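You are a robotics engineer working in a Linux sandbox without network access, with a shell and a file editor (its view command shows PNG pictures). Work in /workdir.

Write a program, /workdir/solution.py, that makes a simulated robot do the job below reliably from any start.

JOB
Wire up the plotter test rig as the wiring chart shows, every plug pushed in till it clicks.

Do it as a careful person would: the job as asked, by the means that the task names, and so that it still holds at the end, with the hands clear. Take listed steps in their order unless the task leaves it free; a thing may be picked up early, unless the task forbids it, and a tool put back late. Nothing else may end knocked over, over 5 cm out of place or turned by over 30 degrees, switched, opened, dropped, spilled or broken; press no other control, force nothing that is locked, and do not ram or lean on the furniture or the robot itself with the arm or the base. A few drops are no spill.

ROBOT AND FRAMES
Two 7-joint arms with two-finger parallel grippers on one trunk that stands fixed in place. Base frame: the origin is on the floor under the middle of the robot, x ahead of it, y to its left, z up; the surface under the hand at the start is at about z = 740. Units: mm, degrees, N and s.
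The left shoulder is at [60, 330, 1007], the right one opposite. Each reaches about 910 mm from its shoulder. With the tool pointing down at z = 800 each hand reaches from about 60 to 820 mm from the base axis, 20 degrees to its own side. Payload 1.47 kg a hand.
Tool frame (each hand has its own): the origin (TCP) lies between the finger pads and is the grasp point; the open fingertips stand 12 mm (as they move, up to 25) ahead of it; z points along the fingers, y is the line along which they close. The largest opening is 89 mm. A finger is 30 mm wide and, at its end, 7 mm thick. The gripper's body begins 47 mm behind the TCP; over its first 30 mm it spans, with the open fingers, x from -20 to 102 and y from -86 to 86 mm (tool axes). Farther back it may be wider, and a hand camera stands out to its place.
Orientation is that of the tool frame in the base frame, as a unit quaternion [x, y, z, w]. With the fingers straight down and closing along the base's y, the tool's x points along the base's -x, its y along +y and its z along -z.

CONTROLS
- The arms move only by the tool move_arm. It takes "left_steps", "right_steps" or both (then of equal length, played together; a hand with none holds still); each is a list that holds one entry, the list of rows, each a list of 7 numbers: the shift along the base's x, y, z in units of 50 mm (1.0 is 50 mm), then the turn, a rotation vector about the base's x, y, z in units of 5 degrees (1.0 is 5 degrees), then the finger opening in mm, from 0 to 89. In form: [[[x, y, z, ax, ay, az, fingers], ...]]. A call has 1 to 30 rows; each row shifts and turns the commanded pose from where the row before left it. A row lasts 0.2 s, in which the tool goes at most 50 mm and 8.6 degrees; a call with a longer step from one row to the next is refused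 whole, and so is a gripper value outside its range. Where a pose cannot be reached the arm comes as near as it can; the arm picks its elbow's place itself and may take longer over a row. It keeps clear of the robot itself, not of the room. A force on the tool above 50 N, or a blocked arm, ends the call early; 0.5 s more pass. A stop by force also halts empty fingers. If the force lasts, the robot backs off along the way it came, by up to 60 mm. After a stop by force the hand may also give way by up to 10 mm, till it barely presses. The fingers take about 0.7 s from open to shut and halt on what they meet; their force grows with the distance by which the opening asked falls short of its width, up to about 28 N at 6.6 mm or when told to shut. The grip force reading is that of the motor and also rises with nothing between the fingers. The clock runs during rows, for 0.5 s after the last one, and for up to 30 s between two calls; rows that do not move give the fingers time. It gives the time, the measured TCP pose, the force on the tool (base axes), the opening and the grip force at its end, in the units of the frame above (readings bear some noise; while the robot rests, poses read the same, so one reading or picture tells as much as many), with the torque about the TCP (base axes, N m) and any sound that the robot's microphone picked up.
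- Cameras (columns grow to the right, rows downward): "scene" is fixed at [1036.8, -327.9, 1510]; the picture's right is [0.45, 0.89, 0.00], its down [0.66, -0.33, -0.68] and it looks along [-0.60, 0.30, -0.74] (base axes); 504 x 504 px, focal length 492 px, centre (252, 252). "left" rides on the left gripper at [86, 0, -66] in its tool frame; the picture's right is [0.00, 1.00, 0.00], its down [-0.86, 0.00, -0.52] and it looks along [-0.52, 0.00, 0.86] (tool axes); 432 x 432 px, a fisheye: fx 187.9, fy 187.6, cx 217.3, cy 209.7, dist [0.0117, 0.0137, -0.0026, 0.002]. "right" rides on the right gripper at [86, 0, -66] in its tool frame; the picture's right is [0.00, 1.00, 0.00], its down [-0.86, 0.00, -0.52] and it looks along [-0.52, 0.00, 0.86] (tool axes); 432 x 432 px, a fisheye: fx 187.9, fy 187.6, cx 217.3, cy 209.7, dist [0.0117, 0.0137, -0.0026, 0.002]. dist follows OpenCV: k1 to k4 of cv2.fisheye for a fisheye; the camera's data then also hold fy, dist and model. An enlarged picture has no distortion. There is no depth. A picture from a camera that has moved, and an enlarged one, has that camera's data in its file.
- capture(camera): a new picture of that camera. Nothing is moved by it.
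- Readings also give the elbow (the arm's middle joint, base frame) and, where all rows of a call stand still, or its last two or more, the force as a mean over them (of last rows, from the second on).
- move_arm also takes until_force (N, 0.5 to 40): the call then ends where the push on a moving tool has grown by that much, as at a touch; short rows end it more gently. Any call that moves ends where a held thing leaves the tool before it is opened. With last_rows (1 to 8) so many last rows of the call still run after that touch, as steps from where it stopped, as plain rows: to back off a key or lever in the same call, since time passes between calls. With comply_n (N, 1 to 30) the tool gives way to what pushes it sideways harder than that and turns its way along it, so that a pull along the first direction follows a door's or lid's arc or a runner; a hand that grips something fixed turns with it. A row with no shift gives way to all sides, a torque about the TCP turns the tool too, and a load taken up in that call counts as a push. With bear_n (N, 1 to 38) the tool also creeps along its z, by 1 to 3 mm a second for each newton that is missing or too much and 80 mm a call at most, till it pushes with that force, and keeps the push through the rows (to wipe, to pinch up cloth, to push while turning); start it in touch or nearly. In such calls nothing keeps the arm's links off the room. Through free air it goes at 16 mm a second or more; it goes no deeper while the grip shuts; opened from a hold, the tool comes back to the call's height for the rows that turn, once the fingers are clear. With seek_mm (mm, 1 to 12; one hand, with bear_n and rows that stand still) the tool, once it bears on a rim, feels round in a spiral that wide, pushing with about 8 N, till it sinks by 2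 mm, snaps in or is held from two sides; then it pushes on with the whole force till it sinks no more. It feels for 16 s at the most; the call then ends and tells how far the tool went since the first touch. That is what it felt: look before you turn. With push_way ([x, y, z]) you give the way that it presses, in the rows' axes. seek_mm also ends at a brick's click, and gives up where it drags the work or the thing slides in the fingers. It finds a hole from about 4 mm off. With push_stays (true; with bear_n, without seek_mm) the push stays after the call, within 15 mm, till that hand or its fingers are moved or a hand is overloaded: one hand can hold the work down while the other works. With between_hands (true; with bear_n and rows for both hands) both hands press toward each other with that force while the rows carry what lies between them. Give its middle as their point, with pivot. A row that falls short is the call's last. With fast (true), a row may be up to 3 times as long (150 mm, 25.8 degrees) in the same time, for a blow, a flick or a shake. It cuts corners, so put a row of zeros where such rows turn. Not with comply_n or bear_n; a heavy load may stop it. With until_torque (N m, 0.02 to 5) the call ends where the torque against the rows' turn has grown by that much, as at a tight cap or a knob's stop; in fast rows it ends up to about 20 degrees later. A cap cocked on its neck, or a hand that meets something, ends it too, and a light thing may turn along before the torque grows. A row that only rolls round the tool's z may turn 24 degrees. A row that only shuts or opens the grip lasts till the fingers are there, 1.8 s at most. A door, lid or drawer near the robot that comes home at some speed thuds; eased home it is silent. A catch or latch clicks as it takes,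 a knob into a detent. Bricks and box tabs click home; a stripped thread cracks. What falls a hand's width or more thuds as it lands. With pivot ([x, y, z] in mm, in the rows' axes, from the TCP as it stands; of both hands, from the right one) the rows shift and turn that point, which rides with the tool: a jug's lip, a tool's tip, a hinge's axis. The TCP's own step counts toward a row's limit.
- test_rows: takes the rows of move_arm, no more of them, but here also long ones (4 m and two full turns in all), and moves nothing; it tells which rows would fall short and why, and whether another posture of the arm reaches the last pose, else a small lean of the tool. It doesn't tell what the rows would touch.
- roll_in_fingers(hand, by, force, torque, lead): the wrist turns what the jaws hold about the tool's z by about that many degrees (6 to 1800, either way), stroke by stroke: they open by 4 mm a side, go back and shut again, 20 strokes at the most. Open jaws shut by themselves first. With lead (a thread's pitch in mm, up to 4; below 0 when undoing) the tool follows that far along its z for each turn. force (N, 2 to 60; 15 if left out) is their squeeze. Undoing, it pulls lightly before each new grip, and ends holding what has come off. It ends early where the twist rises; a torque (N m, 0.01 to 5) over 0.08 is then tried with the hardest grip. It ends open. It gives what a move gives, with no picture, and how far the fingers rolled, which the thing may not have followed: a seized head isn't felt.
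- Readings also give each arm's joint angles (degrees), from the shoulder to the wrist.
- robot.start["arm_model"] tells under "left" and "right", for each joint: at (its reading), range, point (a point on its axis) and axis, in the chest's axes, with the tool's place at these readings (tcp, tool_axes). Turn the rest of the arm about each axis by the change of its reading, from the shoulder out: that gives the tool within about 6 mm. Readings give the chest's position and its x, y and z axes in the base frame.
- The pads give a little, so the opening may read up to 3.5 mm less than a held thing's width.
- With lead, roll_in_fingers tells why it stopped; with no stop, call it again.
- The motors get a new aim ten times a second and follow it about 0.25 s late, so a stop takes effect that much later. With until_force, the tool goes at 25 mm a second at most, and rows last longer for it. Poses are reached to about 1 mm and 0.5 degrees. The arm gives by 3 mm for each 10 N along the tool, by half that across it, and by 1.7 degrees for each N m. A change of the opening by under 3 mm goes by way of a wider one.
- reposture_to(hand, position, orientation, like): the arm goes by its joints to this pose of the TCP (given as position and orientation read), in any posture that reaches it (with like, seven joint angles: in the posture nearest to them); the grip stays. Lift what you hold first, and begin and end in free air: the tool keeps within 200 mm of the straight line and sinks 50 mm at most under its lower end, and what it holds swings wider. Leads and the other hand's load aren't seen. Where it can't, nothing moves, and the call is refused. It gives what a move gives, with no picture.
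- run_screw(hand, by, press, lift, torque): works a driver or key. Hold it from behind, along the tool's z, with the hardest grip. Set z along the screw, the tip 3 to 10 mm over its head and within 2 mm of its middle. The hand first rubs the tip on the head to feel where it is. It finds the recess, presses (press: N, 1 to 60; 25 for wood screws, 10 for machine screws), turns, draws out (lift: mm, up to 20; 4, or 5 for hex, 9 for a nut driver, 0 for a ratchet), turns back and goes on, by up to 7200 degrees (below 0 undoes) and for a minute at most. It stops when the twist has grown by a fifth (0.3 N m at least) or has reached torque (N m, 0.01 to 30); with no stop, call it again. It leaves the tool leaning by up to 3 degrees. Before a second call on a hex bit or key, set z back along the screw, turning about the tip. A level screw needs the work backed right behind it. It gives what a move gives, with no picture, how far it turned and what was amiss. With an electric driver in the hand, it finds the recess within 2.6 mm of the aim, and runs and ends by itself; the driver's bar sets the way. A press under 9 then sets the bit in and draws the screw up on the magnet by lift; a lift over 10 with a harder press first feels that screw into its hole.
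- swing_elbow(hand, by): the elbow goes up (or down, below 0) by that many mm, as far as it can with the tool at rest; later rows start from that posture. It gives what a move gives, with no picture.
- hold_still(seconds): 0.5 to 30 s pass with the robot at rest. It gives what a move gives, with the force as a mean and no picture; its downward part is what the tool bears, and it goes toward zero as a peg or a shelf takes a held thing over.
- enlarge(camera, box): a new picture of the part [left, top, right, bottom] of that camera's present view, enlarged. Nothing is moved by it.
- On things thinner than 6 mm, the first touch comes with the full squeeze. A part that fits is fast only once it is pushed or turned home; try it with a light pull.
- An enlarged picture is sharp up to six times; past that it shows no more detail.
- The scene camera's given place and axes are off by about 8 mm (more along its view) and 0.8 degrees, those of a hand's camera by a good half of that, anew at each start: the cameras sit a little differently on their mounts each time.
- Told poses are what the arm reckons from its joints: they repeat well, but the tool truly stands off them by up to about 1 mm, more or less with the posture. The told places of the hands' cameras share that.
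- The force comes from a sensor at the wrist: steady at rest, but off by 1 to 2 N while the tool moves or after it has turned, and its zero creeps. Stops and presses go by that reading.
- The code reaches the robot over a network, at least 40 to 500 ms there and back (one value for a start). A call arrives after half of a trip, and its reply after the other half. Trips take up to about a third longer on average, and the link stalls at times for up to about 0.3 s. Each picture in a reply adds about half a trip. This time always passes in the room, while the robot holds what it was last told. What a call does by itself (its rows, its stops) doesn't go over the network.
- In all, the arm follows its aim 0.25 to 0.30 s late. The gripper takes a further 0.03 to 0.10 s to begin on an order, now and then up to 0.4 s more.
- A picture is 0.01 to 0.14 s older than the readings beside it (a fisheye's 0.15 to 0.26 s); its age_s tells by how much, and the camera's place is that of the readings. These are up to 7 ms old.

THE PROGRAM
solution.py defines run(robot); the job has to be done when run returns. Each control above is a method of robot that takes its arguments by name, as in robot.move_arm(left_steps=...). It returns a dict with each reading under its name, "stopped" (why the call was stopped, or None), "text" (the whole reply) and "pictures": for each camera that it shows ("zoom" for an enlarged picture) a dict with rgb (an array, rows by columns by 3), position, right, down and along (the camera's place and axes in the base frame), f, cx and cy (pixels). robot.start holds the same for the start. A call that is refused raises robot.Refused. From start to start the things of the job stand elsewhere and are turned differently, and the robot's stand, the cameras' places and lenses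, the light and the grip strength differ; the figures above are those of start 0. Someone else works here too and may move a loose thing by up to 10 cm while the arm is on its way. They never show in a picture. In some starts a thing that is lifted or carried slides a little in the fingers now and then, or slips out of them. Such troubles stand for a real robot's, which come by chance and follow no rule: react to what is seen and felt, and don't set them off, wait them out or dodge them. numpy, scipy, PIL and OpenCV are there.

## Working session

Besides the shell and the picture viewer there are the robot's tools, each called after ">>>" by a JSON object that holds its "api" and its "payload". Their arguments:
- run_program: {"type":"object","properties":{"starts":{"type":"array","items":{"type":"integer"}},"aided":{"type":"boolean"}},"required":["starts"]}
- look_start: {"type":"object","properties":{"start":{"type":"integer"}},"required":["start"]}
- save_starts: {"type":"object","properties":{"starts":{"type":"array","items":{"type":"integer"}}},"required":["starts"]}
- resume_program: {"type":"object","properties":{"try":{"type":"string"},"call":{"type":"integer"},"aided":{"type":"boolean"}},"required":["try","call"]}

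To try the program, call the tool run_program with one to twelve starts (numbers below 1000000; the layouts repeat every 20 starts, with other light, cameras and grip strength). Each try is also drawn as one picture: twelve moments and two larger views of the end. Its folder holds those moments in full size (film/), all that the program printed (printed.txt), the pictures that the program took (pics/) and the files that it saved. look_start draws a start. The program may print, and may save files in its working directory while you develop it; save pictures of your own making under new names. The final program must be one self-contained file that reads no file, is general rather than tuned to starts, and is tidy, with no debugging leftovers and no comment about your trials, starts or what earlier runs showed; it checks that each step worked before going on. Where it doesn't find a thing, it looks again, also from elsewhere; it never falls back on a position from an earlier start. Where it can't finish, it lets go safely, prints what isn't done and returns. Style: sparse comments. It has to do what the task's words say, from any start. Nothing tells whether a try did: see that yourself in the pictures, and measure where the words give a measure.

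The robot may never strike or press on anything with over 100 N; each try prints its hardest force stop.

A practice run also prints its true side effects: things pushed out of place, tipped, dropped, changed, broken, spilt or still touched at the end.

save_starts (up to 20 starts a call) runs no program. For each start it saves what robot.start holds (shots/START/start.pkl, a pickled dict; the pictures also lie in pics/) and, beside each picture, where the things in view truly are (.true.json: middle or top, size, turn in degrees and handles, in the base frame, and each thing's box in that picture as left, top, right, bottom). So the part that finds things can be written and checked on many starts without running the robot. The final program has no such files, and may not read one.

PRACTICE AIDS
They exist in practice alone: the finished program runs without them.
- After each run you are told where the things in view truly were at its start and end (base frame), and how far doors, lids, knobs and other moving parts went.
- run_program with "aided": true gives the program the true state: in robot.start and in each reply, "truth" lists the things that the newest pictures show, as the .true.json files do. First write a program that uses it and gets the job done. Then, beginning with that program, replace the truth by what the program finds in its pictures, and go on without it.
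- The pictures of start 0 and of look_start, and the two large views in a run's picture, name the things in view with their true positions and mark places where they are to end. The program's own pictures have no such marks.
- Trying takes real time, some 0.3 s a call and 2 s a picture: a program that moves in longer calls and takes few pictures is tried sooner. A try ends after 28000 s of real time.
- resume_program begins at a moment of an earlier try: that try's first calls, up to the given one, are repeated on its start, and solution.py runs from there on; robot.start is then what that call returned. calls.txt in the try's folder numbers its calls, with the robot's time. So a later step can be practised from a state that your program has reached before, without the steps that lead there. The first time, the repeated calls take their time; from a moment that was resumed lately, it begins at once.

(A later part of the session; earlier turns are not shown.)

```bash
cd /workdir; for r in $(ls runs | tail -3); do echo == $r; grep -v "enlarge\|capture" runs/$r/log.txt | grep "#\|!\|>lower\|>lay\|>hoist" | cut -c1-135 | sed 's/^ *//' | head -14; done
```

```text
== 035_start204
#1 t73 l n1 [283.9, -164.6, 1061.3] F [0.1, -0.1, -0.3] g 3.3     el [303, 172, 1076]
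#4 swing_elbow ([284.2, -164.4, 1061.7], [304.1, 176.0, 1080.9], None, 3.3)
#5 swing_elbow ([284.2, -164.4, 1061.7], [304.1, 176.0, 1080.9], None, 3.3)
#6 swing_elbow ([284.1, -164.5, 1061.6], [304.1, 176.0, 1080.9], None, 3.3)
>lower []
#7 t78 l n1 [284.2, -164.4, 1061.7] F [-0.1, 0.4, -0.6] g 3.3     el [304, 176, 1081]
#8 t84 l n28 [284.2, -163.7, 793.3] F [0.1, 0.0, 0.1] g 3.3     el [346, 252, 977]
#9 t86 l n6 [284.6, -165.6, 766.1] F [-0.2, -0.1, 0.4] g 3.3 ['until_force']    el [347, 254, 980]
#10 t87 l n1 [284.6, -165.1, 767.2] F [0.0, 0.0, 0.2] g 3.3     el [347, 254, 980]
#12 t90 l n3 [283.8, -164.4, 812.4] F [-0.3, 0.3, -0.3] g 13.2     el [347, 252, 1000]
#14 t93 l n3 [284.2, -165.1, 857.3] F [-0.4, -0.2, -0.3] g 80.1     el [345, 246, 1021]
#16 t95 l n26 [288.1, -162.0, 881.5] F [-0.2, 0.0, -0.5] g 88.8     el [343, 237, 1008]
!look_over the left arm did not get there (it fell short)
== 036_start204
#1 t74 l n1 [283.7, -164.6, 1061.7] F [-0.1, 0.1, -0.3] g 3.3     el [303, 172, 1076]
#4 swing_elbow ([283.8, -164.5, 1061.9], [303.9, 177.0, 1082.0], None, 3.3)
#5 swing_elbow ([283.8, -164.5, 1062.1], [303.9, 177.0, 1082.0], None, 3.3)
#6 swing_elbow ([283.8, -164.5, 1062.1], [303.9, 177.0, 1082.0], None, 3.3)
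>lower []
#7 t79 l n1 [283.8, -164.5, 1062.1] F [-0.1, 0.2, -0.3] g 3.3     el [304, 177, 1082]
#8 t85 l n28 [284.3, -163.9, 790.6] F [-0.2, 0.1, -0.1] g 3.3     el [346, 252, 976]
#9 t87 l n5 [283.5, -165.3, 765.9] F [0.3, -0.1, 1.5] g 3.3 ['until_force']    el [347, 255, 980]
#10 t88 l n1 [283.4, -165.3, 766.6] F [0.3, -0.4, 0.1] g 3.3     el [347, 254, 980]
#12 t90 l n3 [283.3, -165.1, 812.4] F [0.2, -0.1, 0.0] g 13.2     el [347, 251, 1000]
#14 t93 l n3 [283.5, -164.4, 857.4] F [0.1, -0.1, -0.5] g 80.1     el [345, 247, 1021]
#16 t96 l n26 [287.9, -162.0, 881.5] F [0.1, -0.2, -0.5] g 88.8     el [344, 240, 1013]
!look_over the left arm did not get there (it fell short)
== 037_start204
#4 t55 l n1 [546.0, 34.8, 969.3] F [0.4, -0.3, -0.1] g 88.8     el [159, 288, 1285]
#16 t66 l n13 [238.0, -244.3, 836.2] F [0.1, -0.4, 0.7] g 40.5     el [124, 137, 1225]
#19 t69 l n3 [237.4, -243.3, 785.4] F [0.1, -0.4, 0.0] g 32.4     el [130, 121, 1207]
#20 t70 l n1 [237.5, -244.4, 783.7] F [0.2, -0.2, 0.2] g 32.4     el [130, 120, 1206]
#21 t71 l n1 [238.3, -243.7, 785.0] F [0.2, -0.4, 0.0] g 32.4     el [130, 121, 1207]
#22 t72 l n5 [237.6, -243.7, 765.2] F [0.3, -0.2, 0.5] g 32.4 ['until_force']    el [132, 114, 1199]
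#23 t74 l n1 [237.6, -243.5, 765.4] F [0.3, 0.4, 0.6] g 3.6     el [132, 115, 1199]
>hoist [240.82]
#24 t80 l n30 [278.6, -167.1, 1062.0] F [0.4, -0.3, -0.5] g 3.6     el [102, 220, 1281]
#25 t82 l n2 [284.7, -164.2, 1062.5] F [0.5, -0.4, -0.8] g 3.6     el [102, 221, 1281]
#26 t84 l n10 [284.7, -164.2, 1062.5] F [0.2, -0.4, -0.8] g 3.6     el [102, 221, 1281]
#27 t90 l n24 [488.8, -165.6, 796.9] F [-0.1, -0.2, 0.1] g 3.6     el [206, 125, 1166]
#28 t91 l n2 [490.5, -165.1, 785.8] F [-0.2, 0.0, 0.0] g 3.6     el [208, 123, 1161]
#29 t93 l n6 [489.1, -165.0, 765.5] F [0.7, -0.4, 0.5] g 3.6 ['until_force'] stopped in row 6 (left hand): the force on the
```

```bash
cd /workdir && ls && cat build.sh && cat src/g_job.py
```

```text
build.sh
col.py
debug.py
dev.py
e1.py
e2.py
e3.py
e4.py
e5.py
e6.py
e7.py
e8.py
e9.py
ed.py
elb.py
eq.py
eres.py
geo.py
lg.sh
mkres.py
mont.py
ol.sh
olc.sh
old
ov.py
p24.py
p24b.py
p27.py
p28.py
p33.py
pics
reach.py
rep.py
rigs.pkl
runs
shots
solution.py
src
start0
t1.py
t10.py
t11.py
t12.py
t13.py
t14.py
t15.py
t16.py
t17.py
t18.py
t19.py
t2.py
t20.py
t3.py
t4.py
t5.py
t6.py
t7.py
t8.py
t9.py
v
xlib.py
#!/bin/sh
cd /workdir
if [ "$1" = final ]; then cat src/*.py > solution.py; else cat src/*.py debug.py $2 > solution.py; fi
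python3 -c "import solution" && wc -l solution.py
    # ------------------------------------------------------------ looking at the leads

    def plugs_in(self, views, colour):
        """What may be loose plugs of that colour, as (score, pose), best first."""
        x, y = self.rig.at[:2]
        found = distinct([item for view in views
                          for item in lying_plugs(view, colour, (x - 370, x + 345), (y - 370, y + 30))])
        seats = np.reshape([self.seat(socket).at for socket in self.seated_of(colour)], (-1, 3))
        seats = on_ray(seats, views[0], LYING_Z)
        return [(score, plug) for score, plug in found if distances(plug.at, seats) > 12
                and (self.rig.local(plug.at)[1] < -6 or abs(self.rig.local(plug.at)[0]) > 295)]

    def close_look(self, colour, guess, size=45):
        """The lying plug nearest to the guess in an enlarged picture, or None, and that picture."""
        view = self.left.look_at(guess.at + lattice([-size, size], [-size, size], [0]))
        x, y = guess.at[:2]
        found = [plug for _, plug in lying_plugs(view, colour, (x - 40, x + 40), (y - 40, y + 40))]
        starts = sorted(found, key=lambda plug: length(plug.at - guess.at))[:1] + [guess]
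        fits = [fit_plug(view, colour, Pose(np.array([*start.at[:2], TABLE_Z + z]),
                                            turn([0, 0, heading(start.axes[:, 1])]) @ turn([0, roll, 0])),
                         [6, 6, 1.5, 8, 8, 15])
                for start in starts for z, roll in ((PLUG_HEIGHT / 2, 0), (PLUG_WIDTH / 2, 90))]
        plug, support = max(fits, key=lambda fit: fit[1])
        return Pose(plug.at, turn([0, 0, heading(plug.axes[:, 1])])) if support > 0.55 else None, view

    def cables_in(self, views, x_range, y_range):
        sheet = Sheet(self.rig, x_range, y_range, 1.5)
        return {colour: cable_points(views, colour, sheet, [boot_of(self.seat(s)) for s in self.seated_of(colour)],
                                     self.lying) for colour in COLOURS}

    def overview(self, x):
        """Enlarged pictures of the table from above that place, leaving out what is far from it."""
        self.left.opening = 89.0
        self.travel(self.left, self.lookout(x), 880)
        patches = [lattice(xs, ys, [0]) for xs in ([-340, -80], [-135, 135], [80, 340])
                   for ys in ([-380, -160], [-215, 0]) if abs(np.mean(xs) - x) < 250]
        return [self.left.look_at(self.rig.world(patch), rest=patch is patches[0]) for patch in patches]

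    def checked_plugs(self, views, colour):
        plugs = []
        for _, guess in self.plugs_in(views, colour)[:4]:
            if len(plugs + self.seated_of(colour)) < 2:
                plug, _ = self.close_look(colour, guess)
                if plug and distances(plug.at, [known.at for known in plugs]) > 11:
                    plugs.append(plug)
        return plugs

    def look_over(self, colour):
        """Find all loose plugs and cables; the plugs of this colour are checked closely."""
        views = self.overview(0)
        for other in COLOURS:
            count = (2 - len(self.seated_of(other))) * (other != colour)
            found = self.plugs_in(views, other)[:count] if count else []
            self.lying[other] = [plug for score, plug in found if score > 0.8]
        for x in (0, -170, 110):
            self.lying[colour] = self.checked_plugs(self.overview(x) if x else views, colour)
            if self.lying[colour]:
                break
        self.cables = self.cables_in(views, (-320, 335), (-390, -9))

    def look_again(self, colour, seen):
        """The plug and the cables round it, from close above."""
        plug, view = self.close_look(colour, seen)
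        if plug is None:
            raise Trouble(f"the {colour} plug is no longer where it was seen")
        self.lying[colour] = [plug] + [other for other in self.lying[colour]
                                       if distances(other.at, [seen.at, plug.at]) > 11]
        x, y, _ = self.rig.local(plug.at)
        for other, points in self.cables_in([view], (x - 50, x + 50), (y - 50, min(y + 50, -9))).items():
            old = self.cables[other]
            self.cables[other] = np.vstack([points, old[~view.sees(old) | (distances(old, plug.at) > 50)]])
        return plug

    def other_cables(self, colour):
        return np.vstack([points for other, points in self.cables.items() if other != colour])

    def fixed_cables(self, colour):
        return np.vstack([np.zeros((0, 3)), *(points for other, points in self.cables.items()
                                              if other != colour and self.seated_of(other))])

    def is_crossed(self, colour):
        """Whether another cable may lie over this lead."""
        own = np.vstack([self.cables[colour], *(plug.world(SPINE) for plug in self.lying[colour])])
        return colour != self.on_top and distances(own, self.other_cables(colour)).min(initial=np.inf) < 5

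    def is_right_one(self, colour, plug):
        """A lead keeps the bend in which it lies, and coils if its plugs are seated crosswise."""
        points = self.cables[colour]
        return sweep(plug, points) <= min((sweep(other, points) for other in self.lying[colour]
                                           if other is not plug), default=0)

    # ------------------------------------------------------------ choosing a grip

    def fits_socket(self, hold, socket, spare=0.0, room=4.0):
        """Whether the left hand can bring a plug that it holds so into the socket."""
        tools = [tool_for(self.seat(socket, back), hold) for back in (0, STANDOFF)]
        obstacles = self.obstacles(but=self.seat(socket))
        return all(self.left.spare(tool) > spare and obstacles.room(tool, 24) > room for tool in tools)

    def free_grips(self, colour, thing, size, options, arms):
        """Those grips on the thing that an arm reaches with the hand clear of all else."""
        obstacles = self.obstacles(True, None if size == CABLE else thing)
        others, fixed = self.other_cables(colour), self.fixed_cables(colour)
        if size != CABLE and distances(thing.world(SPINE - [0, 8, 0]), fixed).min() < 4:
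            return
        own, others = (points[distances(points, thing.at) < 80] for points in (self.cables[colour], others))
        for option, arm in itertools.product(options, arms):
            grip = table_grip(arm, thing, size, *option)
            if (arm.spare(grip.tool) > 0 and (size == CABLE or pad_share(grip.hold) > 0.22)
                    and not fouls(grip, own, others)
                    and grip.tool.world(hand_points(grip.opening))[:, 2].min() > TABLE_Z + option[0] - 0.1
                    and all(obstacles.room(grip.tool.moved(-up * grip.tool.axes[:, 2]), grip.opening) > 2
                            for up in (0, 15, 30, 50))):
                yield grip

    def plugging_grip(self, colour, plug, socket):
        grips = self.free_grips(colour, plug, PLUG, PLUGGING_GRIPS, [self.left])
        return next((grip for grip in grips if self.fits_socket(grip.hold, socket)), None)

    def shifting_grip(self, colour, plug):
        return next(self.free_grips(colour, plug, PLUG, SHIFTING_GRIPS, [self.left, self.right]), None)

    def tries(self, thing, within=8.0):
        return sum(distances(place, thing.at) < within for place in self.tried)

    # ------------------------------------------------------------ picking up and setting down

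    def hover(self, colour, grip):
        """Bring the hand over the thing and see that it is still there."""
        if grip.arm is self.right:
            self.travel(self.left, LEFT_PARK, 1060)
        grip.arm.opening = 40.0
        above = grip.tool.moved(-70 * grip.tool.axes[:, 2])
        self.travel(grip.arm, above, min(above.at[2], 860))
        around = grip.tool.then(grip.hold).at + lattice(range(-20, 21), range(-20, 21), [0])
        if coloured([grip.arm.look_at(around)], around, colour).mean() < 0.03:
            raise Trouble(f"the {colour} lead is no longer where it was seen")

    def close_on(self, colour, grip, count=1):
        """Come down and shut the fingers on the thing, or on up to count such things."""
        arm = grip.arm
        arm.opening = grip.opening
        way = [grip.tool.moved(-up * grip.tool.axes[:, 2]) for up in (60, 20)]
        if length(turn_vector(arm.pose.axes @ grip.tool.axes.T)) > 15:
            self.travel(arm, way[0])
        arm.move(*way, stride=20, within=0.8)
        if arm.feel(grip.tool) > 4.0:
            raise Trouble("the fingers came down on something")
        arm.set_fingers(0.0)
        if not grip.width - 3.6 < arm.gap < count * grip.width + 1.2:
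            raise Trouble(f"the fingers closed to {arm.gap:.0f} mm, not {grip.width:.0f}")
        self.held = colour, grip

    def take(self, colour, plug, choose):
        """Grip the lying plug as choose says and lift it; False if it was lying on its side."""
        self.tried.append(plug.at)
        grip = choose(plug)
        self.hover(colour, grip)
        if grip.arm is self.left:
            plug = self.look_again(colour, plug)
            grip = choose(plug)
            if grip is None or grip.arm is not self.left:
                raise Trouble(f"the {colour} plug cannot be gripped where it lies")
        self.close_on(colour, grip)
        self.lying[colour] = [other for other in self.lying[colour] if other is not plug]
        square = grip.arm.gap > PLUG_WIDTH - 1.5
        if not square:
            roll = TOPPLING_ROLL * (-1) ** (self.setbacks[colour] + len(self.tried) // 2)
            self.held = colour, grip._replace(hold=Pose(grip.hold.at, turn([roll, 0, 0]) @ grip.hold.axes))
        back = grip.arm.pose.moved(-18 * plug.axes[:, 1] + 8 * UP)
        if grip.arm.spare(back) < 0 or distances(plug.world([0, NOSE_END, 0]), self.other_cables(colour)) > 15:
            back = grip.arm.pose.moved(8 * UP)
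        grip.arm.move(back, back.moved(15 * UP), stride=8)
        return square

    def clear_places(self, colour, near):
        """Poses in which the left hand could take a plug of that colour squarely, best first."""
        places = self.rig.world(lattice(range(-252, 220, 6), range(-250, -64, 12), [PLUG_HEIGHT / 2]))
        spine = places[:, None] + lattice([0], range(-30, 21, 10), [0]) @ self.rig.axes.T
        cables = self.other_cables(colour)
        low = cables[:, 2] < TABLE_Z + 6
        plugs = [plug.world(SPINE) for found in self.lying.values() for plug in found]
        cost = length(places - near) + 80 * (distances(places, self.tried) < 15)
        for points, needed, weight in ((cables[low], 14, 30), (cables[low], 26, 4), (cables[~low], 36, 40),
                                       (plugs, 42, 40)):
            cost += weight * np.maximum(needed - distances(spine, points).min(1), 0)
        for socket in self.seated_of(colour):
            cost += 1e4 * (distances(places, boot_of(self.seat(socket))) > CABLE_LENGTH - 90)
        poses = (Pose(place, self.rig.axes) for place in places[np.argsort(cost)])
        return (pose for pose in poses if self.left.spare(tool_for(pose, hold_of(11, 20))) > 10)

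    def set_down(self, tool):
        """Lower the hand toward that pose until it touches, and let go."""
        arm = self.held[1].arm
        arm.move(tool.moved(20 * UP), stride=10)
        arm.feel(tool.moved(-6 * UP), 4.0)
        arm.move(arm.pose.moved(2 * UP))
        self.let_go(arm)

    def lay_down(self):
        """Set what is held down in a clear place."""
        colour, grip = self.held
        arm, obstacles = grip.arm, self.obstacles(True)
        for place in self.clear_places(colour, arm.pose.then(grip.hold).at):
            tool = tool_for(place, grip.hold)
            if arm.spare(tool) > 5 and obstacles.room(tool, 28) > 3:
                self.travel(arm, tool.moved(45 * UP), tool.at[2] + 45, 20)
                return self.set_down(tool)
        raise Trouble("there is no place to set the plug down")

    def lower(self):
        """Set what is held down in front of the rig, without turning the hand."""
        arm = self.held[1].arm
        x, y, z = self.rig.local(arm.pose.at)
        x, y = np.clip([x, y], [LANDING_X - 10, -300], [240, -110])
        arm.move(Pose(self.rig.world([x, y, max(z, 70)]), arm.pose.axes))
        self.set_down(Pose(self.rig.world([x, y, 32]), arm.pose.axes))

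    def let_go(self, arm):
        """Open the fingers, draw them back and spread them; the right hand goes out of the way."""
        if arm.opening == 0:
            arm.set_fingers(arm.gap + 10)
        self.held = None
        arm.move(arm.pose.moved(-45 * arm.pose.axes[:, 2]), stride=15)
        obstacles = self.obstacles()
        openings = [wide for wide in (40.0, 60.0, 80.0) if obstacles.room(arm.pose, wide) > 5]
        arm.set_fingers(max([arm.opening, *openings]))
        if arm is self.right:
            self.travel(arm, RIGHT_PARK, 900)

    def shift(self, colour):
        """Move one of the lead's plugs to a clear place; tells whether one could be gripped."""
        for plug in self.lying[colour]:
            if self.tries(plug) < 2 and self.shifting_grip(colour, plug):
                self.take(colour, plug, lambda seen: self.shifting_grip(colour, seen))
                self.lay_down()
                return True
        return False

    def upright(self, x, y, z, yaw):
        """The pose, fingers straight down, that has the held thing there and about so headed."""
        grip = self.held[1]
        tool = tool_for(self.placed(x, y, z, yaw), grip.hold)
        twist = grip.arm.twist(tool)
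        excess = twist - np.clip(twist, -EASY_TWIST, EASY_TWIST)
        return Pose(tool.at, attitude(grip.arm.angles(tool.axes)[0] - excess))

    def hoist(self, hanging):
        """Lift the held lead from among the others, and lay it on top of them with its plugs to the left."""
        colour, grip = self.held
        arm, thing = grip.arm, grip.arm.pose.then(grip.hold)
        (x, y, _), yaw, top = self.rig.local(thing.at), heading(thing.axes[:, 1]), hanging + 60
        landing = np.array([LANDING_X, LANDING_Y + 30 * (self.setbacks[colour] % 3)])
        # well inside the table, for another lead may come along and drop off
        columns = np.linspace([x, np.clip(y, -250, -120)], landing, 11)[1:]
        column = next((xy for xy in columns if arm.spare(self.upright(*xy, top, yaw)) > -130), landing)
        self.lying[colour] = []
        arm.move(arm.pose.moved(40 * UP), self.upright(*column, 0.6 * top, yaw), self.upright(*column, top, yaw),
                 self.upright(*landing, top, 0), stride=18)
        arm.play(np.zeros((10, 6)))
        end = landing + [min(0.85 * hanging, 230), 0]
        arm.move(self.upright(*landing, hanging + 10, 0), self.upright(*end, 35, 0), stride=15)
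        self.on_top = colour
        self.set_down(self.upright(*end, 4, 0))

    def fetch(self, colour):
        """Take a loose lead by its middle and lay it out afresh; tells whether it could be gripped."""
        points = self.cables[colour]
        if not len(points):
            return False
        ends = [plug.at for plug in self.lying[colour]] or [points[points[:, 1].argmax()]]
        spots = points[(points[:, 2] < TABLE_Z + 6) & (distances(points, ends) > 42)
                       & (self.rig.local(points)[:, 1] > TABLE_FRONT)]
        spots = spots[np.argsort(np.abs(distances(spots, ends) - CABLE_LENGTH / 2))][::8]
        for strands, near in itertools.product((1, 2), spots):
            spot = straight_stretch(points, near, strands)
            if spot is None or self.tries(spot, 15):
                continue
            for grip in self.free_grips(colour, spot, CABLE, CABLE_GRIPS, [self.left, self.right]):
                self.tried.append(spot.at)
                self.hover(colour, grip)
                self.close_on(colour, grip, strands)
                self.hoist(HANGING - min(1.1 * distances(spot.at, ends), HANGING / 2))
                return True
        return False

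    # ------------------------------------------------------------ plugging in

    def measure_hold(self, view):
        """Note where the plug now is in the left hand; tells whether that is much as before."""
        colour, grip = self.held
        tool = self.left.pose
        doubt = [3, 5, 5, 10, 8 if self.left.gap > PLUG_WIDTH + 1.5 else 1, 1.5]
        best = (None, 0.0)
        for along, pitch in lattice([0, -4, 4, -8, 8, -12], [0, -12, 12, -25, 25]):
            fit = fit_plug(view, colour, tool.then(grip.hold), doubt, "sides", [0, along, 0, pitch, 0, 0])
            best = max(best, fit, key=lambda item: item[1])
            if best[1] > 0.85:
                break
        if best[1] < 0.6:
            raise Trouble(f"the {colour} plug is not seen between the fingers")
        hold = tool.inverse().then(best[0])
        self.held = colour, grip._replace(hold=hold)
        return length(hold.at - grip.hold.at) < 4 and length(turn_vector(hold.axes @ grip.hold.axes.T)) < 5

    def check_gap(self):
        """A plug that rolls between the fingers changes their gap."""
        gap, by_corners = self.left.gap, self.held[1].width == PLUG_DIAGONAL
        if (gap < PLUG_DIAGONAL - 0.5) if by_corners else (gap > PLUG_WIDTH + 0.8):
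            raise Trouble("the plug has rolled in the fingers")

    def line_up(self, socket):
        """Look at plug and socket together; gives the plug's pose when it is home."""
        front = front_of(self.rig, self.xs[socket])
        for _ in range(3):
            self.left.move(tool_for(self.seat(socket, STANDOFF), self.hold), stride=15)
            self.check_gap()
            view = self.left.look_at(np.vstack([self.left.pose.then(self.hold).world(SIGNS * [14, 30, 10]),
                                                front.world(SIGNS * [14, 12, 0])]))
            as_before = self.measure_hold(view)
            if pad_share(self.hold) < 0.12 or not self.fits_socket(self.hold, socket, -6, 0):
                raise Trouble("the plug has slid too far in the fingers")
            if as_before:
                break
        seen = find_socket(view, front, socket < 4, 4)
        return self.seat(socket).moved(0 if seen is None else seen - front.at)

    @property
    def hold(self):
        return self.held[1].hold

    def push_home(self):
        """Push the held plug in, feeling for the hole; tells whether it clicked."""
        before = len(self.left.sounds)
        self.left.play(np.zeros((3, 6)), bear_n=15, seek_mm=4, push_way=self.rig.axes[:, 1].tolist())
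        sounds = self.left.sounds[before:]
        return sounds.rfind("snap") > sounds.rfind("pop")

    def plug_in(self, socket):
        """Carry the held plug to the socket, push it in till it clicks and let it go."""
        standoff = tool_for(self.seat(socket, STANDOFF), self.hold)
        self.travel(self.left, standoff, standoff.at[2] + 30, 20)
        for _ in range(3):
            home = self.line_up(socket)
            near = home.moved(-(NOSE_END - BODY_END + 3) * home.axes[:, 1])
            self.left.move(tool_for(near, self.hold), stride=10, within=0.8)
            self.check_gap()
            if self.push_home():
                self.seated.add(socket)
                self.tried.clear()
                return self.let_go(self.left)
            self.left.move(self.left.pose.moved(-20 * home.axes[:, 1]), stride=5)
        raise Trouble("the plug does not go in")

    def is_far(self, socket):
        return self.left.spare(tool_for(self.seat(socket, STANDOFF), hold_of(11, 19, 10))) < 4

    def hold_for(self, socket):
        """The plainest hold with which the left hand works at that socket."""
        if self.is_far(socket):
            holds = [hold_of(10, 16, tilt, roll) for roll in (37, 39, 35, 33, 41, 31, 43, 45) for tilt in (8, 3, 14)]
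        else:
            holds = [hold_of(11, 18, tilt) for tilt in (5, 10, 15)]
        hold = next((hold for hold in holds if self.fits_socket(hold, socket, 4, 2.5)), None)
        if hold is None:
            raise Trouble("a socket is out of reach")
        return hold

    def unplug(self, socket, bound_for):
        """Draw the plug out of the socket with the hold that it needs for the other one."""
        hold = self.hold_for(bound_for)
        width = PLUG_DIAGONAL if self.is_far(bound_for) else PLUG_WIDTH
        grip = Grip(self.left, tool_for(self.seat(socket), hold), width + 11, hold, width)
        self.left.opening = grip.opening
        self.travel(self.left, grip.tool.moved(-60 * grip.tool.axes[:, 2]))
        self.close_on(self.wanted[socket], grip)
        self.seated.discard(socket)
        sounds = self.left.sounds
        self.left.move(self.left.pose.moved(-STANDOFF * self.rig.axes[:, 1]), stride=4)
        self.left.sounds = sounds

    def take_out(self, socket):
        self.unplug(socket, socket)
        self.lay_down()
        self.on_top = None

    def check_sockets(self):
        """Look at the seated plugs; one that is not home no longer counts."""
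        self.left.sounds = self.right.sounds = ""
        self.left.opening = 89.0
        self.travel(self.left, self.lookout(), 880)
        for socket in sorted(self.seated):
            seat = self.seat(socket)
            view = self.left.look_at(seat.world(SIGNS * 30))
            plug, support = fit_plug(view, self.wanted[socket], seat, [1.5, 5, 0.3, 3, 3, 3], "nose")
            if support < 0.5 or abs(seat.local(plug.at)[1]) > 3:
                self.seated.discard(socket)

    # ------------------------------------------------------------ the order of work

    def leads_to_do(self):
        """Far sockets come first, while there is room for the slanted hand at the controller."""
        devices = sorted(range(4, 8), key=lambda s: (not self.is_far(s), self.xs[s] < 0, -abs(self.xs[s])))
        return [colour for colour in (self.wanted[socket] for socket in devices)
                if len(self.seated_of(colour)) < 2 and self.setbacks[colour] < MOST_SETBACKS]

    def rearrange(self, colour, must):
        """Change how the lead lies, so that its next plug can be taken; tells whether that was done."""
        seated = self.seated_of(colour)
        if not seated:
            return self.fetch(colour) or (must and self.shift(colour))
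        if self.is_crossed(colour) or len(self.tried) > 2 or not self.shift(colour):
            self.take_out(seated[0])
        return True

    def pick(self, colour, socket):
        """Take a plug for the socket, or else rearrange the lead; tells whether one is held."""
        self.look_over(colour)
        seated = self.seated_of(colour)
        ready = [plug for plug in self.lying[colour] if self.plugging_grip(colour, plug, socket)]
        first = [plug for plug in ready if not self.tries(plug) and (seated or self.is_right_one(colour, plug))]
        free = colour == self.on_top or (len(ready + seated) == 2 and not self.is_crossed(colour))
        if not (first and free) and self.rearrange(colour, not first):
            self.setbacks[colour] += 1
            return False
        if not first:
            self.tried.clear()
            raise Trouble(f"the {colour} lead cannot be gripped where it lies")
        if not self.take(colour, first[0], lambda seen: self.plugging_grip(colour, seen, socket)):
            raise Trouble(f"the {colour} plug was lying on its side")
        self.on_top = colour
        return True

    def advance(self, colour):
        """Plug in one end of the lead, the right one first, or do what has to come before that.

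        A far socket is reached only with a slanted grip, which the table leaves no room for:
        the lead's socket on the controller holds the plug while the hand takes that grip.
        """
        own, device = self.sockets_of(colour)
        by_way_of = device not in self.seated and self.is_far(device)
        socket = own if by_way_of else max({own, device} - self.seated, key=lambda s: self.xs[s])
        if by_way_of and own - 1 in self.seated:
            return self.take_out(own - 1)
        if socket not in self.seated:
            if not self.pick(colour, socket):
                return
            self.plug_in(socket)
        if by_way_of:
            self.unplug(own, device)
            self.plug_in(device)

    def recover(self):
        """Set down what is held and bring both hands into free air."""
        for put_down in (self.lay_down, self.lay_down, self.lower):
            try:
                if self.held and self.held[1].arm.holds:
                    self.held[1].arm.raise_elbow()
                    put_down()
            except self.troubles as trouble:
                print(f"Could not set it down: {trouble}.")
        self.held = None
        for arm in (self.left, self.right):
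            try:
                if arm.pose.at[2] < 860 or arm.opening == 0 or (
                        arm is self.right and length(arm.pose.at - RIGHT_PARK.at) > 20):
                    self.let_go(arm)
            except self.troubles:
                arm.stuck = True
            if arm.stuck:
                arm.unwind()

    def wire(self):
        troubled = False
        for _ in range(MOST_STEPS):
            colour = None
            try:
                if troubled:
                    self.recover()
                    troubled = False
                if "pop" in self.left.sounds + self.right.sounds or not self.leads_to_do():
                    self.check_sockets()
                if not self.leads_to_do():
                    return
                colour = self.leads_to_do()[0]
                self.advance(colour)
            except self.troubles as trouble:
                print(f"Trying again: {trouble}.")
                troubled = True
                if colour:
                    self.setbacks[colour] += 1
        self.recover()


def run(robot):
    job = Job(robot)
    try:
        job.survey()
        job.wire()
        job.travel(job.left, LEFT_HOME)
    except job.troubles as trouble:
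        print(f"Stopped: {trouble}.")
    left_over = [colour for colour in COLOURS if len(job.seated_of(colour)) < 2]
    if left_over:
        print("Not fully plugged in:", ", ".join(left_over))
```

```bash
cd /workdir && cat src/d_arm.py && diff -r old/src_030 src
```

```text
# ---------------------------------------------------------------- arms

FACING = np.array([[0.0, -1.0, 0.0], [-1.0, 0.0, 0.0], [0.0, 0.0, -1.0]])
FINGERTIP, FINGER_HALF = 24.7, 15.0
HAND_LENGTH, WRIST_OFFSET, ARM_LENGTH = 247.0, 76.0, 640.0
WRIST_RANGE, EASY_TWIST = 160.0, 125.0
PICTURE_SIZE, SHARPEST_BOX, WIDEST_BOX = 432, 72, 230


def attitude(yaw=0.0, tilt=0.0, roll=0.0):
    """Tool axes, fingers down and camera toward -y; tilt points them to +y, roll to +x."""
    return Rotation.from_euler("ZYX", [yaw, -roll, tilt], degrees=True).as_matrix() @ FACING


def hand_points(opening):
    """Points on the skin of the fingers, knuckles, body and camera, in the tool frame."""
    inner, across = opening / 2, np.linspace(-FINGER_HALF, FINGER_HALF, 5)
    half = np.vstack([lattice(across, [inner, inner + 7], [FINGERTIP, 20]),
                      lattice(across, [inner, inner + 7, inner + 13.5], [16.5, 8, 0, -10, -20]),
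                      lattice([-6, 6], [inner / 2 + 37], [-28]), lattice([-6, 6], [61], [-41]),
                      lattice([-24, 0, 24], [0, 25, 51], [-47]),
                      lattice([-37, 0, 37], [0, 25, 51], [-72, -100, -140, -190, -240]),
                      lattice([70, 104], [22], [-50, -90])])
    return np.vstack([half, half * [1, -1, 1]])


class Arm:
    def __init__(self, robot, side, home):
        self.robot, self.side, self.home, self.reading = robot, side, home, robot.start
        self.sign = 1 if side == "right" else -1
        self.shoulder = np.array([60.0, -330.0 * self.sign, 1007.0])
        self.middle_yaw = 55.0 if side == "left" else 110.0
        self.opening = min(self.gap, 89.0)
        self.fix = np.zeros(6)
        self.lens = View(robot.start["pictures"][side], self.fix)
        self.mount = self.pose.inverse().then(self.lens.told)
        self.sounds = ""
        self.stuck = False

    @property
    def pose(self):
        return Pose(np.array(self.reading[self.side + "_position"], float),
                    Rotation.from_quat(self.reading[self.side + "_orientation"]).as_matrix())

    @property
    def gap(self):
        return float(self.reading[self.side + "_finger_gap"])

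    @property
    def holds(self):
        return self.opening == 0 and self.gap > 0.8

    def angles(self, axes):
        yaw, roll, tilt = Rotation.from_matrix(axes @ FACING).as_euler("ZYX", degrees=True)
        return np.array([self.middle_yaw + wrap(yaw - self.middle_yaw), tilt, -roll])

    def twist(self, tool):
        return self.angles(tool.axes)[0] - heading(tool.at - self.shoulder) - 180

    def spare(self, tool):
        """By how many mm the arm is longer than it need be to put the tool there."""
        x, y, z = tool.local(self.shoulder) + [0, 0, HAND_LENGTH]
        if abs(self.twist(tool)) > WRIST_RANGE:
            return -np.inf
        return ARM_LENGTH - np.hypot(z, np.hypot(x, y) - WRIST_OFFSET)

    def leaning(self, tool):
        """The pose with the hand leant toward the shoulder as far as it takes to reach it."""
        axis, wanted = unit(np.cross(UP, self.shoulder - tool.at)), np.interp(tool.at[2], [860, 1000], [-7, 20])
        best = tool
        for angle in range(2, 81, 2):
            if not -np.inf < self.spare(best) < wanted:
                break
            best = max(best, Pose(tool.at, turn(axis * angle) @ tool.axes), key=self.spare)
        return best

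    def between(self, goals, stride):
        """Poses a row apart from here through the goals, never turning past the wrist's ends."""
        poses = [self.pose]
        for goal in goals:
            start = poses[-1]
            first, last = self.angles(start.axes), self.angles(goal.axes)
            count = int(np.ceil(max(length(goal.at - start.at) / stride,
                                    np.abs(last - first).sum() / min(8.0, stride), 1) - 1e-6))
            poses += [Pose(start.at + share * (goal.at - start.at), attitude(*first + share * (last - first)))
                      for share in np.arange(1, count + 1) / count]
        return poses[1:]

    def path(self, goals, stride=35.0):
        return self.between([self.leaning(pose) for pose in self.between(goals, stride)], stride)

    def play(self, steps, **options):
        """Run rows of (shift, turn); tells why they were stopped, or None."""
        rows = [[*map(float, step / np.repeat([50, 5], 3)), float(self.opening)] for step in steps]
        for first in range(0, len(rows), 30):
            self.reading = self.robot.move_arm(**{self.side + "_steps": [rows[first:first + 30]]}, **options)
            self.sounds += f" {self.reading.get('heard') or ''}"
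            if self.reading["stopped"]:
                break
        return self.reading["stopped"]

    def follow(self, poses, **options):
        return self.play([np.concatenate([b.at - a.at, turn_vector(b.axes @ a.axes.T)])
                          for a, b in zip([self.pose, *poses], poses)], **options)

    def move(self, *goals, stride=35.0, within=None):
        """Go through free air; with within, trim the last pose to that many mm."""
        poses = self.path(goals, stride)
        stopped = self.follow(poses)
        if stopped and "left the tool" in stopped and self.holds:
            reached = np.argmin([length(pose.at - self.pose.at) for pose in poses])
            stopped = self.follow(self.path(poses[reached:], stride + 1))
        for _ in range(3):
            if stopped or not within or length(self.pose.at - goals[-1].at) <= within:
                break
            stopped = self.follow(self.path(goals[-1:]))
        self.stuck = not stopped and length(self.pose.at - poses[-1].at) > 8
        if stopped or self.stuck:
            raise Trouble(f"the {self.side} arm did not get there ({stopped or 'it fell short'})")

    def unwind(self):
        """Go home by the joints, with the elbow up and the wrist in the middle of its range."""
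        like = [self.sign * (heading(self.home.at - self.shoulder) + 90), -20, 0, 115, 0, 85,
                -self.sign * self.twist(self.home)]
        try:
            self.reading = self.robot.reposture_to(
                hand=self.side, position=self.home.at.tolist(), like=list(map(float, like)),
                orientation=Rotation.from_matrix(self.home.axes).as_quat().tolist())
        except self.robot.Refused:
            self.move(self.home)
        self.stuck = False

    def raise_elbow(self):
        """Swing the elbow to the top if it leans outward or the arm is stuck."""
        outward = unit(np.cross(self.pose.world([0, 0, -HAND_LENGTH]) - self.shoulder, UP)) * self.sign
        if self.stuck or (self.reading[self.side + "_elbow"] - self.shoulder) @ outward > 25:
            self.reading = self.robot.swing_elbow(hand=self.side, by=200)

    def feel(self, goal, force=5.0):
        """Go gently until something is touched; tells how far short of the goal that was."""
        self.follow(self.path([goal], 5.0), until_force=force)
        return length(self.pose.at - goal.at)

    def set_fingers(self, opening):
        self.opening = opening
        self.play(np.zeros((1, 6)))

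    def capture(self):
        self.play(np.zeros((1, 6)))
        return View(self.robot.capture(camera=self.side)["pictures"][self.side], self.fix)

    def look_at(self, points, rest=True):
        """An enlarged picture that takes in these points."""
        if rest:
            self.play(np.zeros((1, 6)))
        camera = self.pose.then(self.mount).then(Pose(self.fix[:3], turn(self.fix[3:])))
        uv = self.lens.pixels(camera.local(points))
        half = np.clip((uv.max(0) - uv.min(0)).max(), SHARPEST_BOX, WIDEST_BOX) / 2
        middle = np.clip((uv.max(0) + uv.min(0)) / 2, half, PICTURE_SIZE - half)
        box = [int(round(edge)) for edge in (*middle - half, *middle + half)]
        return View(self.robot.enlarge(camera=self.side, box=box)["pictures"]["zoom"], self.fix)

    def viewpoint(self, point, axes, distance):
        """The tool's pose from which its camera sees the point, clear of the fingers."""
        sight = turn([0, 8, 0]) @ self.mount.axes[:, 2]
        return Pose(point - axes @ (self.mount.at + distance * sight), axes)


class Obstacles:
    """Boxes that the hand keeps off, each a pose with its lower and upper corner."""

    def __init__(self, boxes):
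        self.at = np.array([pose.world(np.add(low, high) / 2) for pose, low, high in boxes])
        self.axes = np.array([pose.axes for pose, _, _ in boxes])
        self.half = np.array([np.subtract(high, low) / 2 for _, low, high in boxes])

    def room(self, tool, opening):
        """The least distance of the hand from any box; below 0 inside one."""
        local = (tool.world(hand_points(opening))[None] - self.at[:, None]) @ self.axes
        outside = np.abs(local) - self.half[:, None]
        return float((length(np.maximum(outside, 0)) + np.minimum(outside.max(-1), 0)).min())
diff -r old/src_030/d_arm.py src/d_arm.py
7c7,8
< HAND_LENGTH, WRIST_OFFSET, ARM_LENGTH, WRIST_RANGE = 247.0, 76.0, 640.0, 160.0
---
> HAND_LENGTH, WRIST_OFFSET, ARM_LENGTH = 247.0, 76.0, 640.0
> WRIST_RANGE, EASY_TWIST = 160.0, 125.0
135c136
<         """Swing the elbow to the top if it leans outward."""
---
>         """Swing the elbow to the top if it leans outward or the arm is stuck."""
137c138
<         if (self.reading[self.side + "_elbow"] - self.shoulder) @ outward > 25:
---
>         if self.stuck or (self.reading[self.side + "_elbow"] - self.shoulder) @ outward > 25:
diff -r old/src_030/g_job.py src/g_job.py
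210a211,218
>     def lower(self):
>         """Set what is held down in front of the rig, without turning the hand."""
>         arm = self.held[1].arm
>         x, y, z = self.rig.local(arm.pose.at)
>         x, y = np.clip([x, y], [LANDING_X - 10, -300], [240, -110])
>         arm.move(Pose(self.rig.world([x, y, max(z, 70)]), arm.pose.axes))
>         self.set_down(Pose(self.rig.world([x, y, 32]), arm.pose.axes))
> 
233c241
<         """The pose, fingers straight down, that has the held thing about there and so headed."""
---
>         """The pose, fingers straight down, that has the held thing there and about so headed."""
236c244,246
<         return Pose(tool.at, attitude(grip.arm.angles(tool.axes)[0]))
---
>         twist = grip.arm.twist(tool)
>         excess = twist - np.clip(twist, -EASY_TWIST, EASY_TWIST)
>         return Pose(tool.at, attitude(grip.arm.angles(tool.axes)[0] - excess))
445c455
<         for _ in range(2):
---
>         for put_down in (self.lay_down, self.lay_down, self.lower):
448c458,459
<                     self.lay_down()
---
>                     self.held[1].arm.raise_elbow()
>                     put_down()
```

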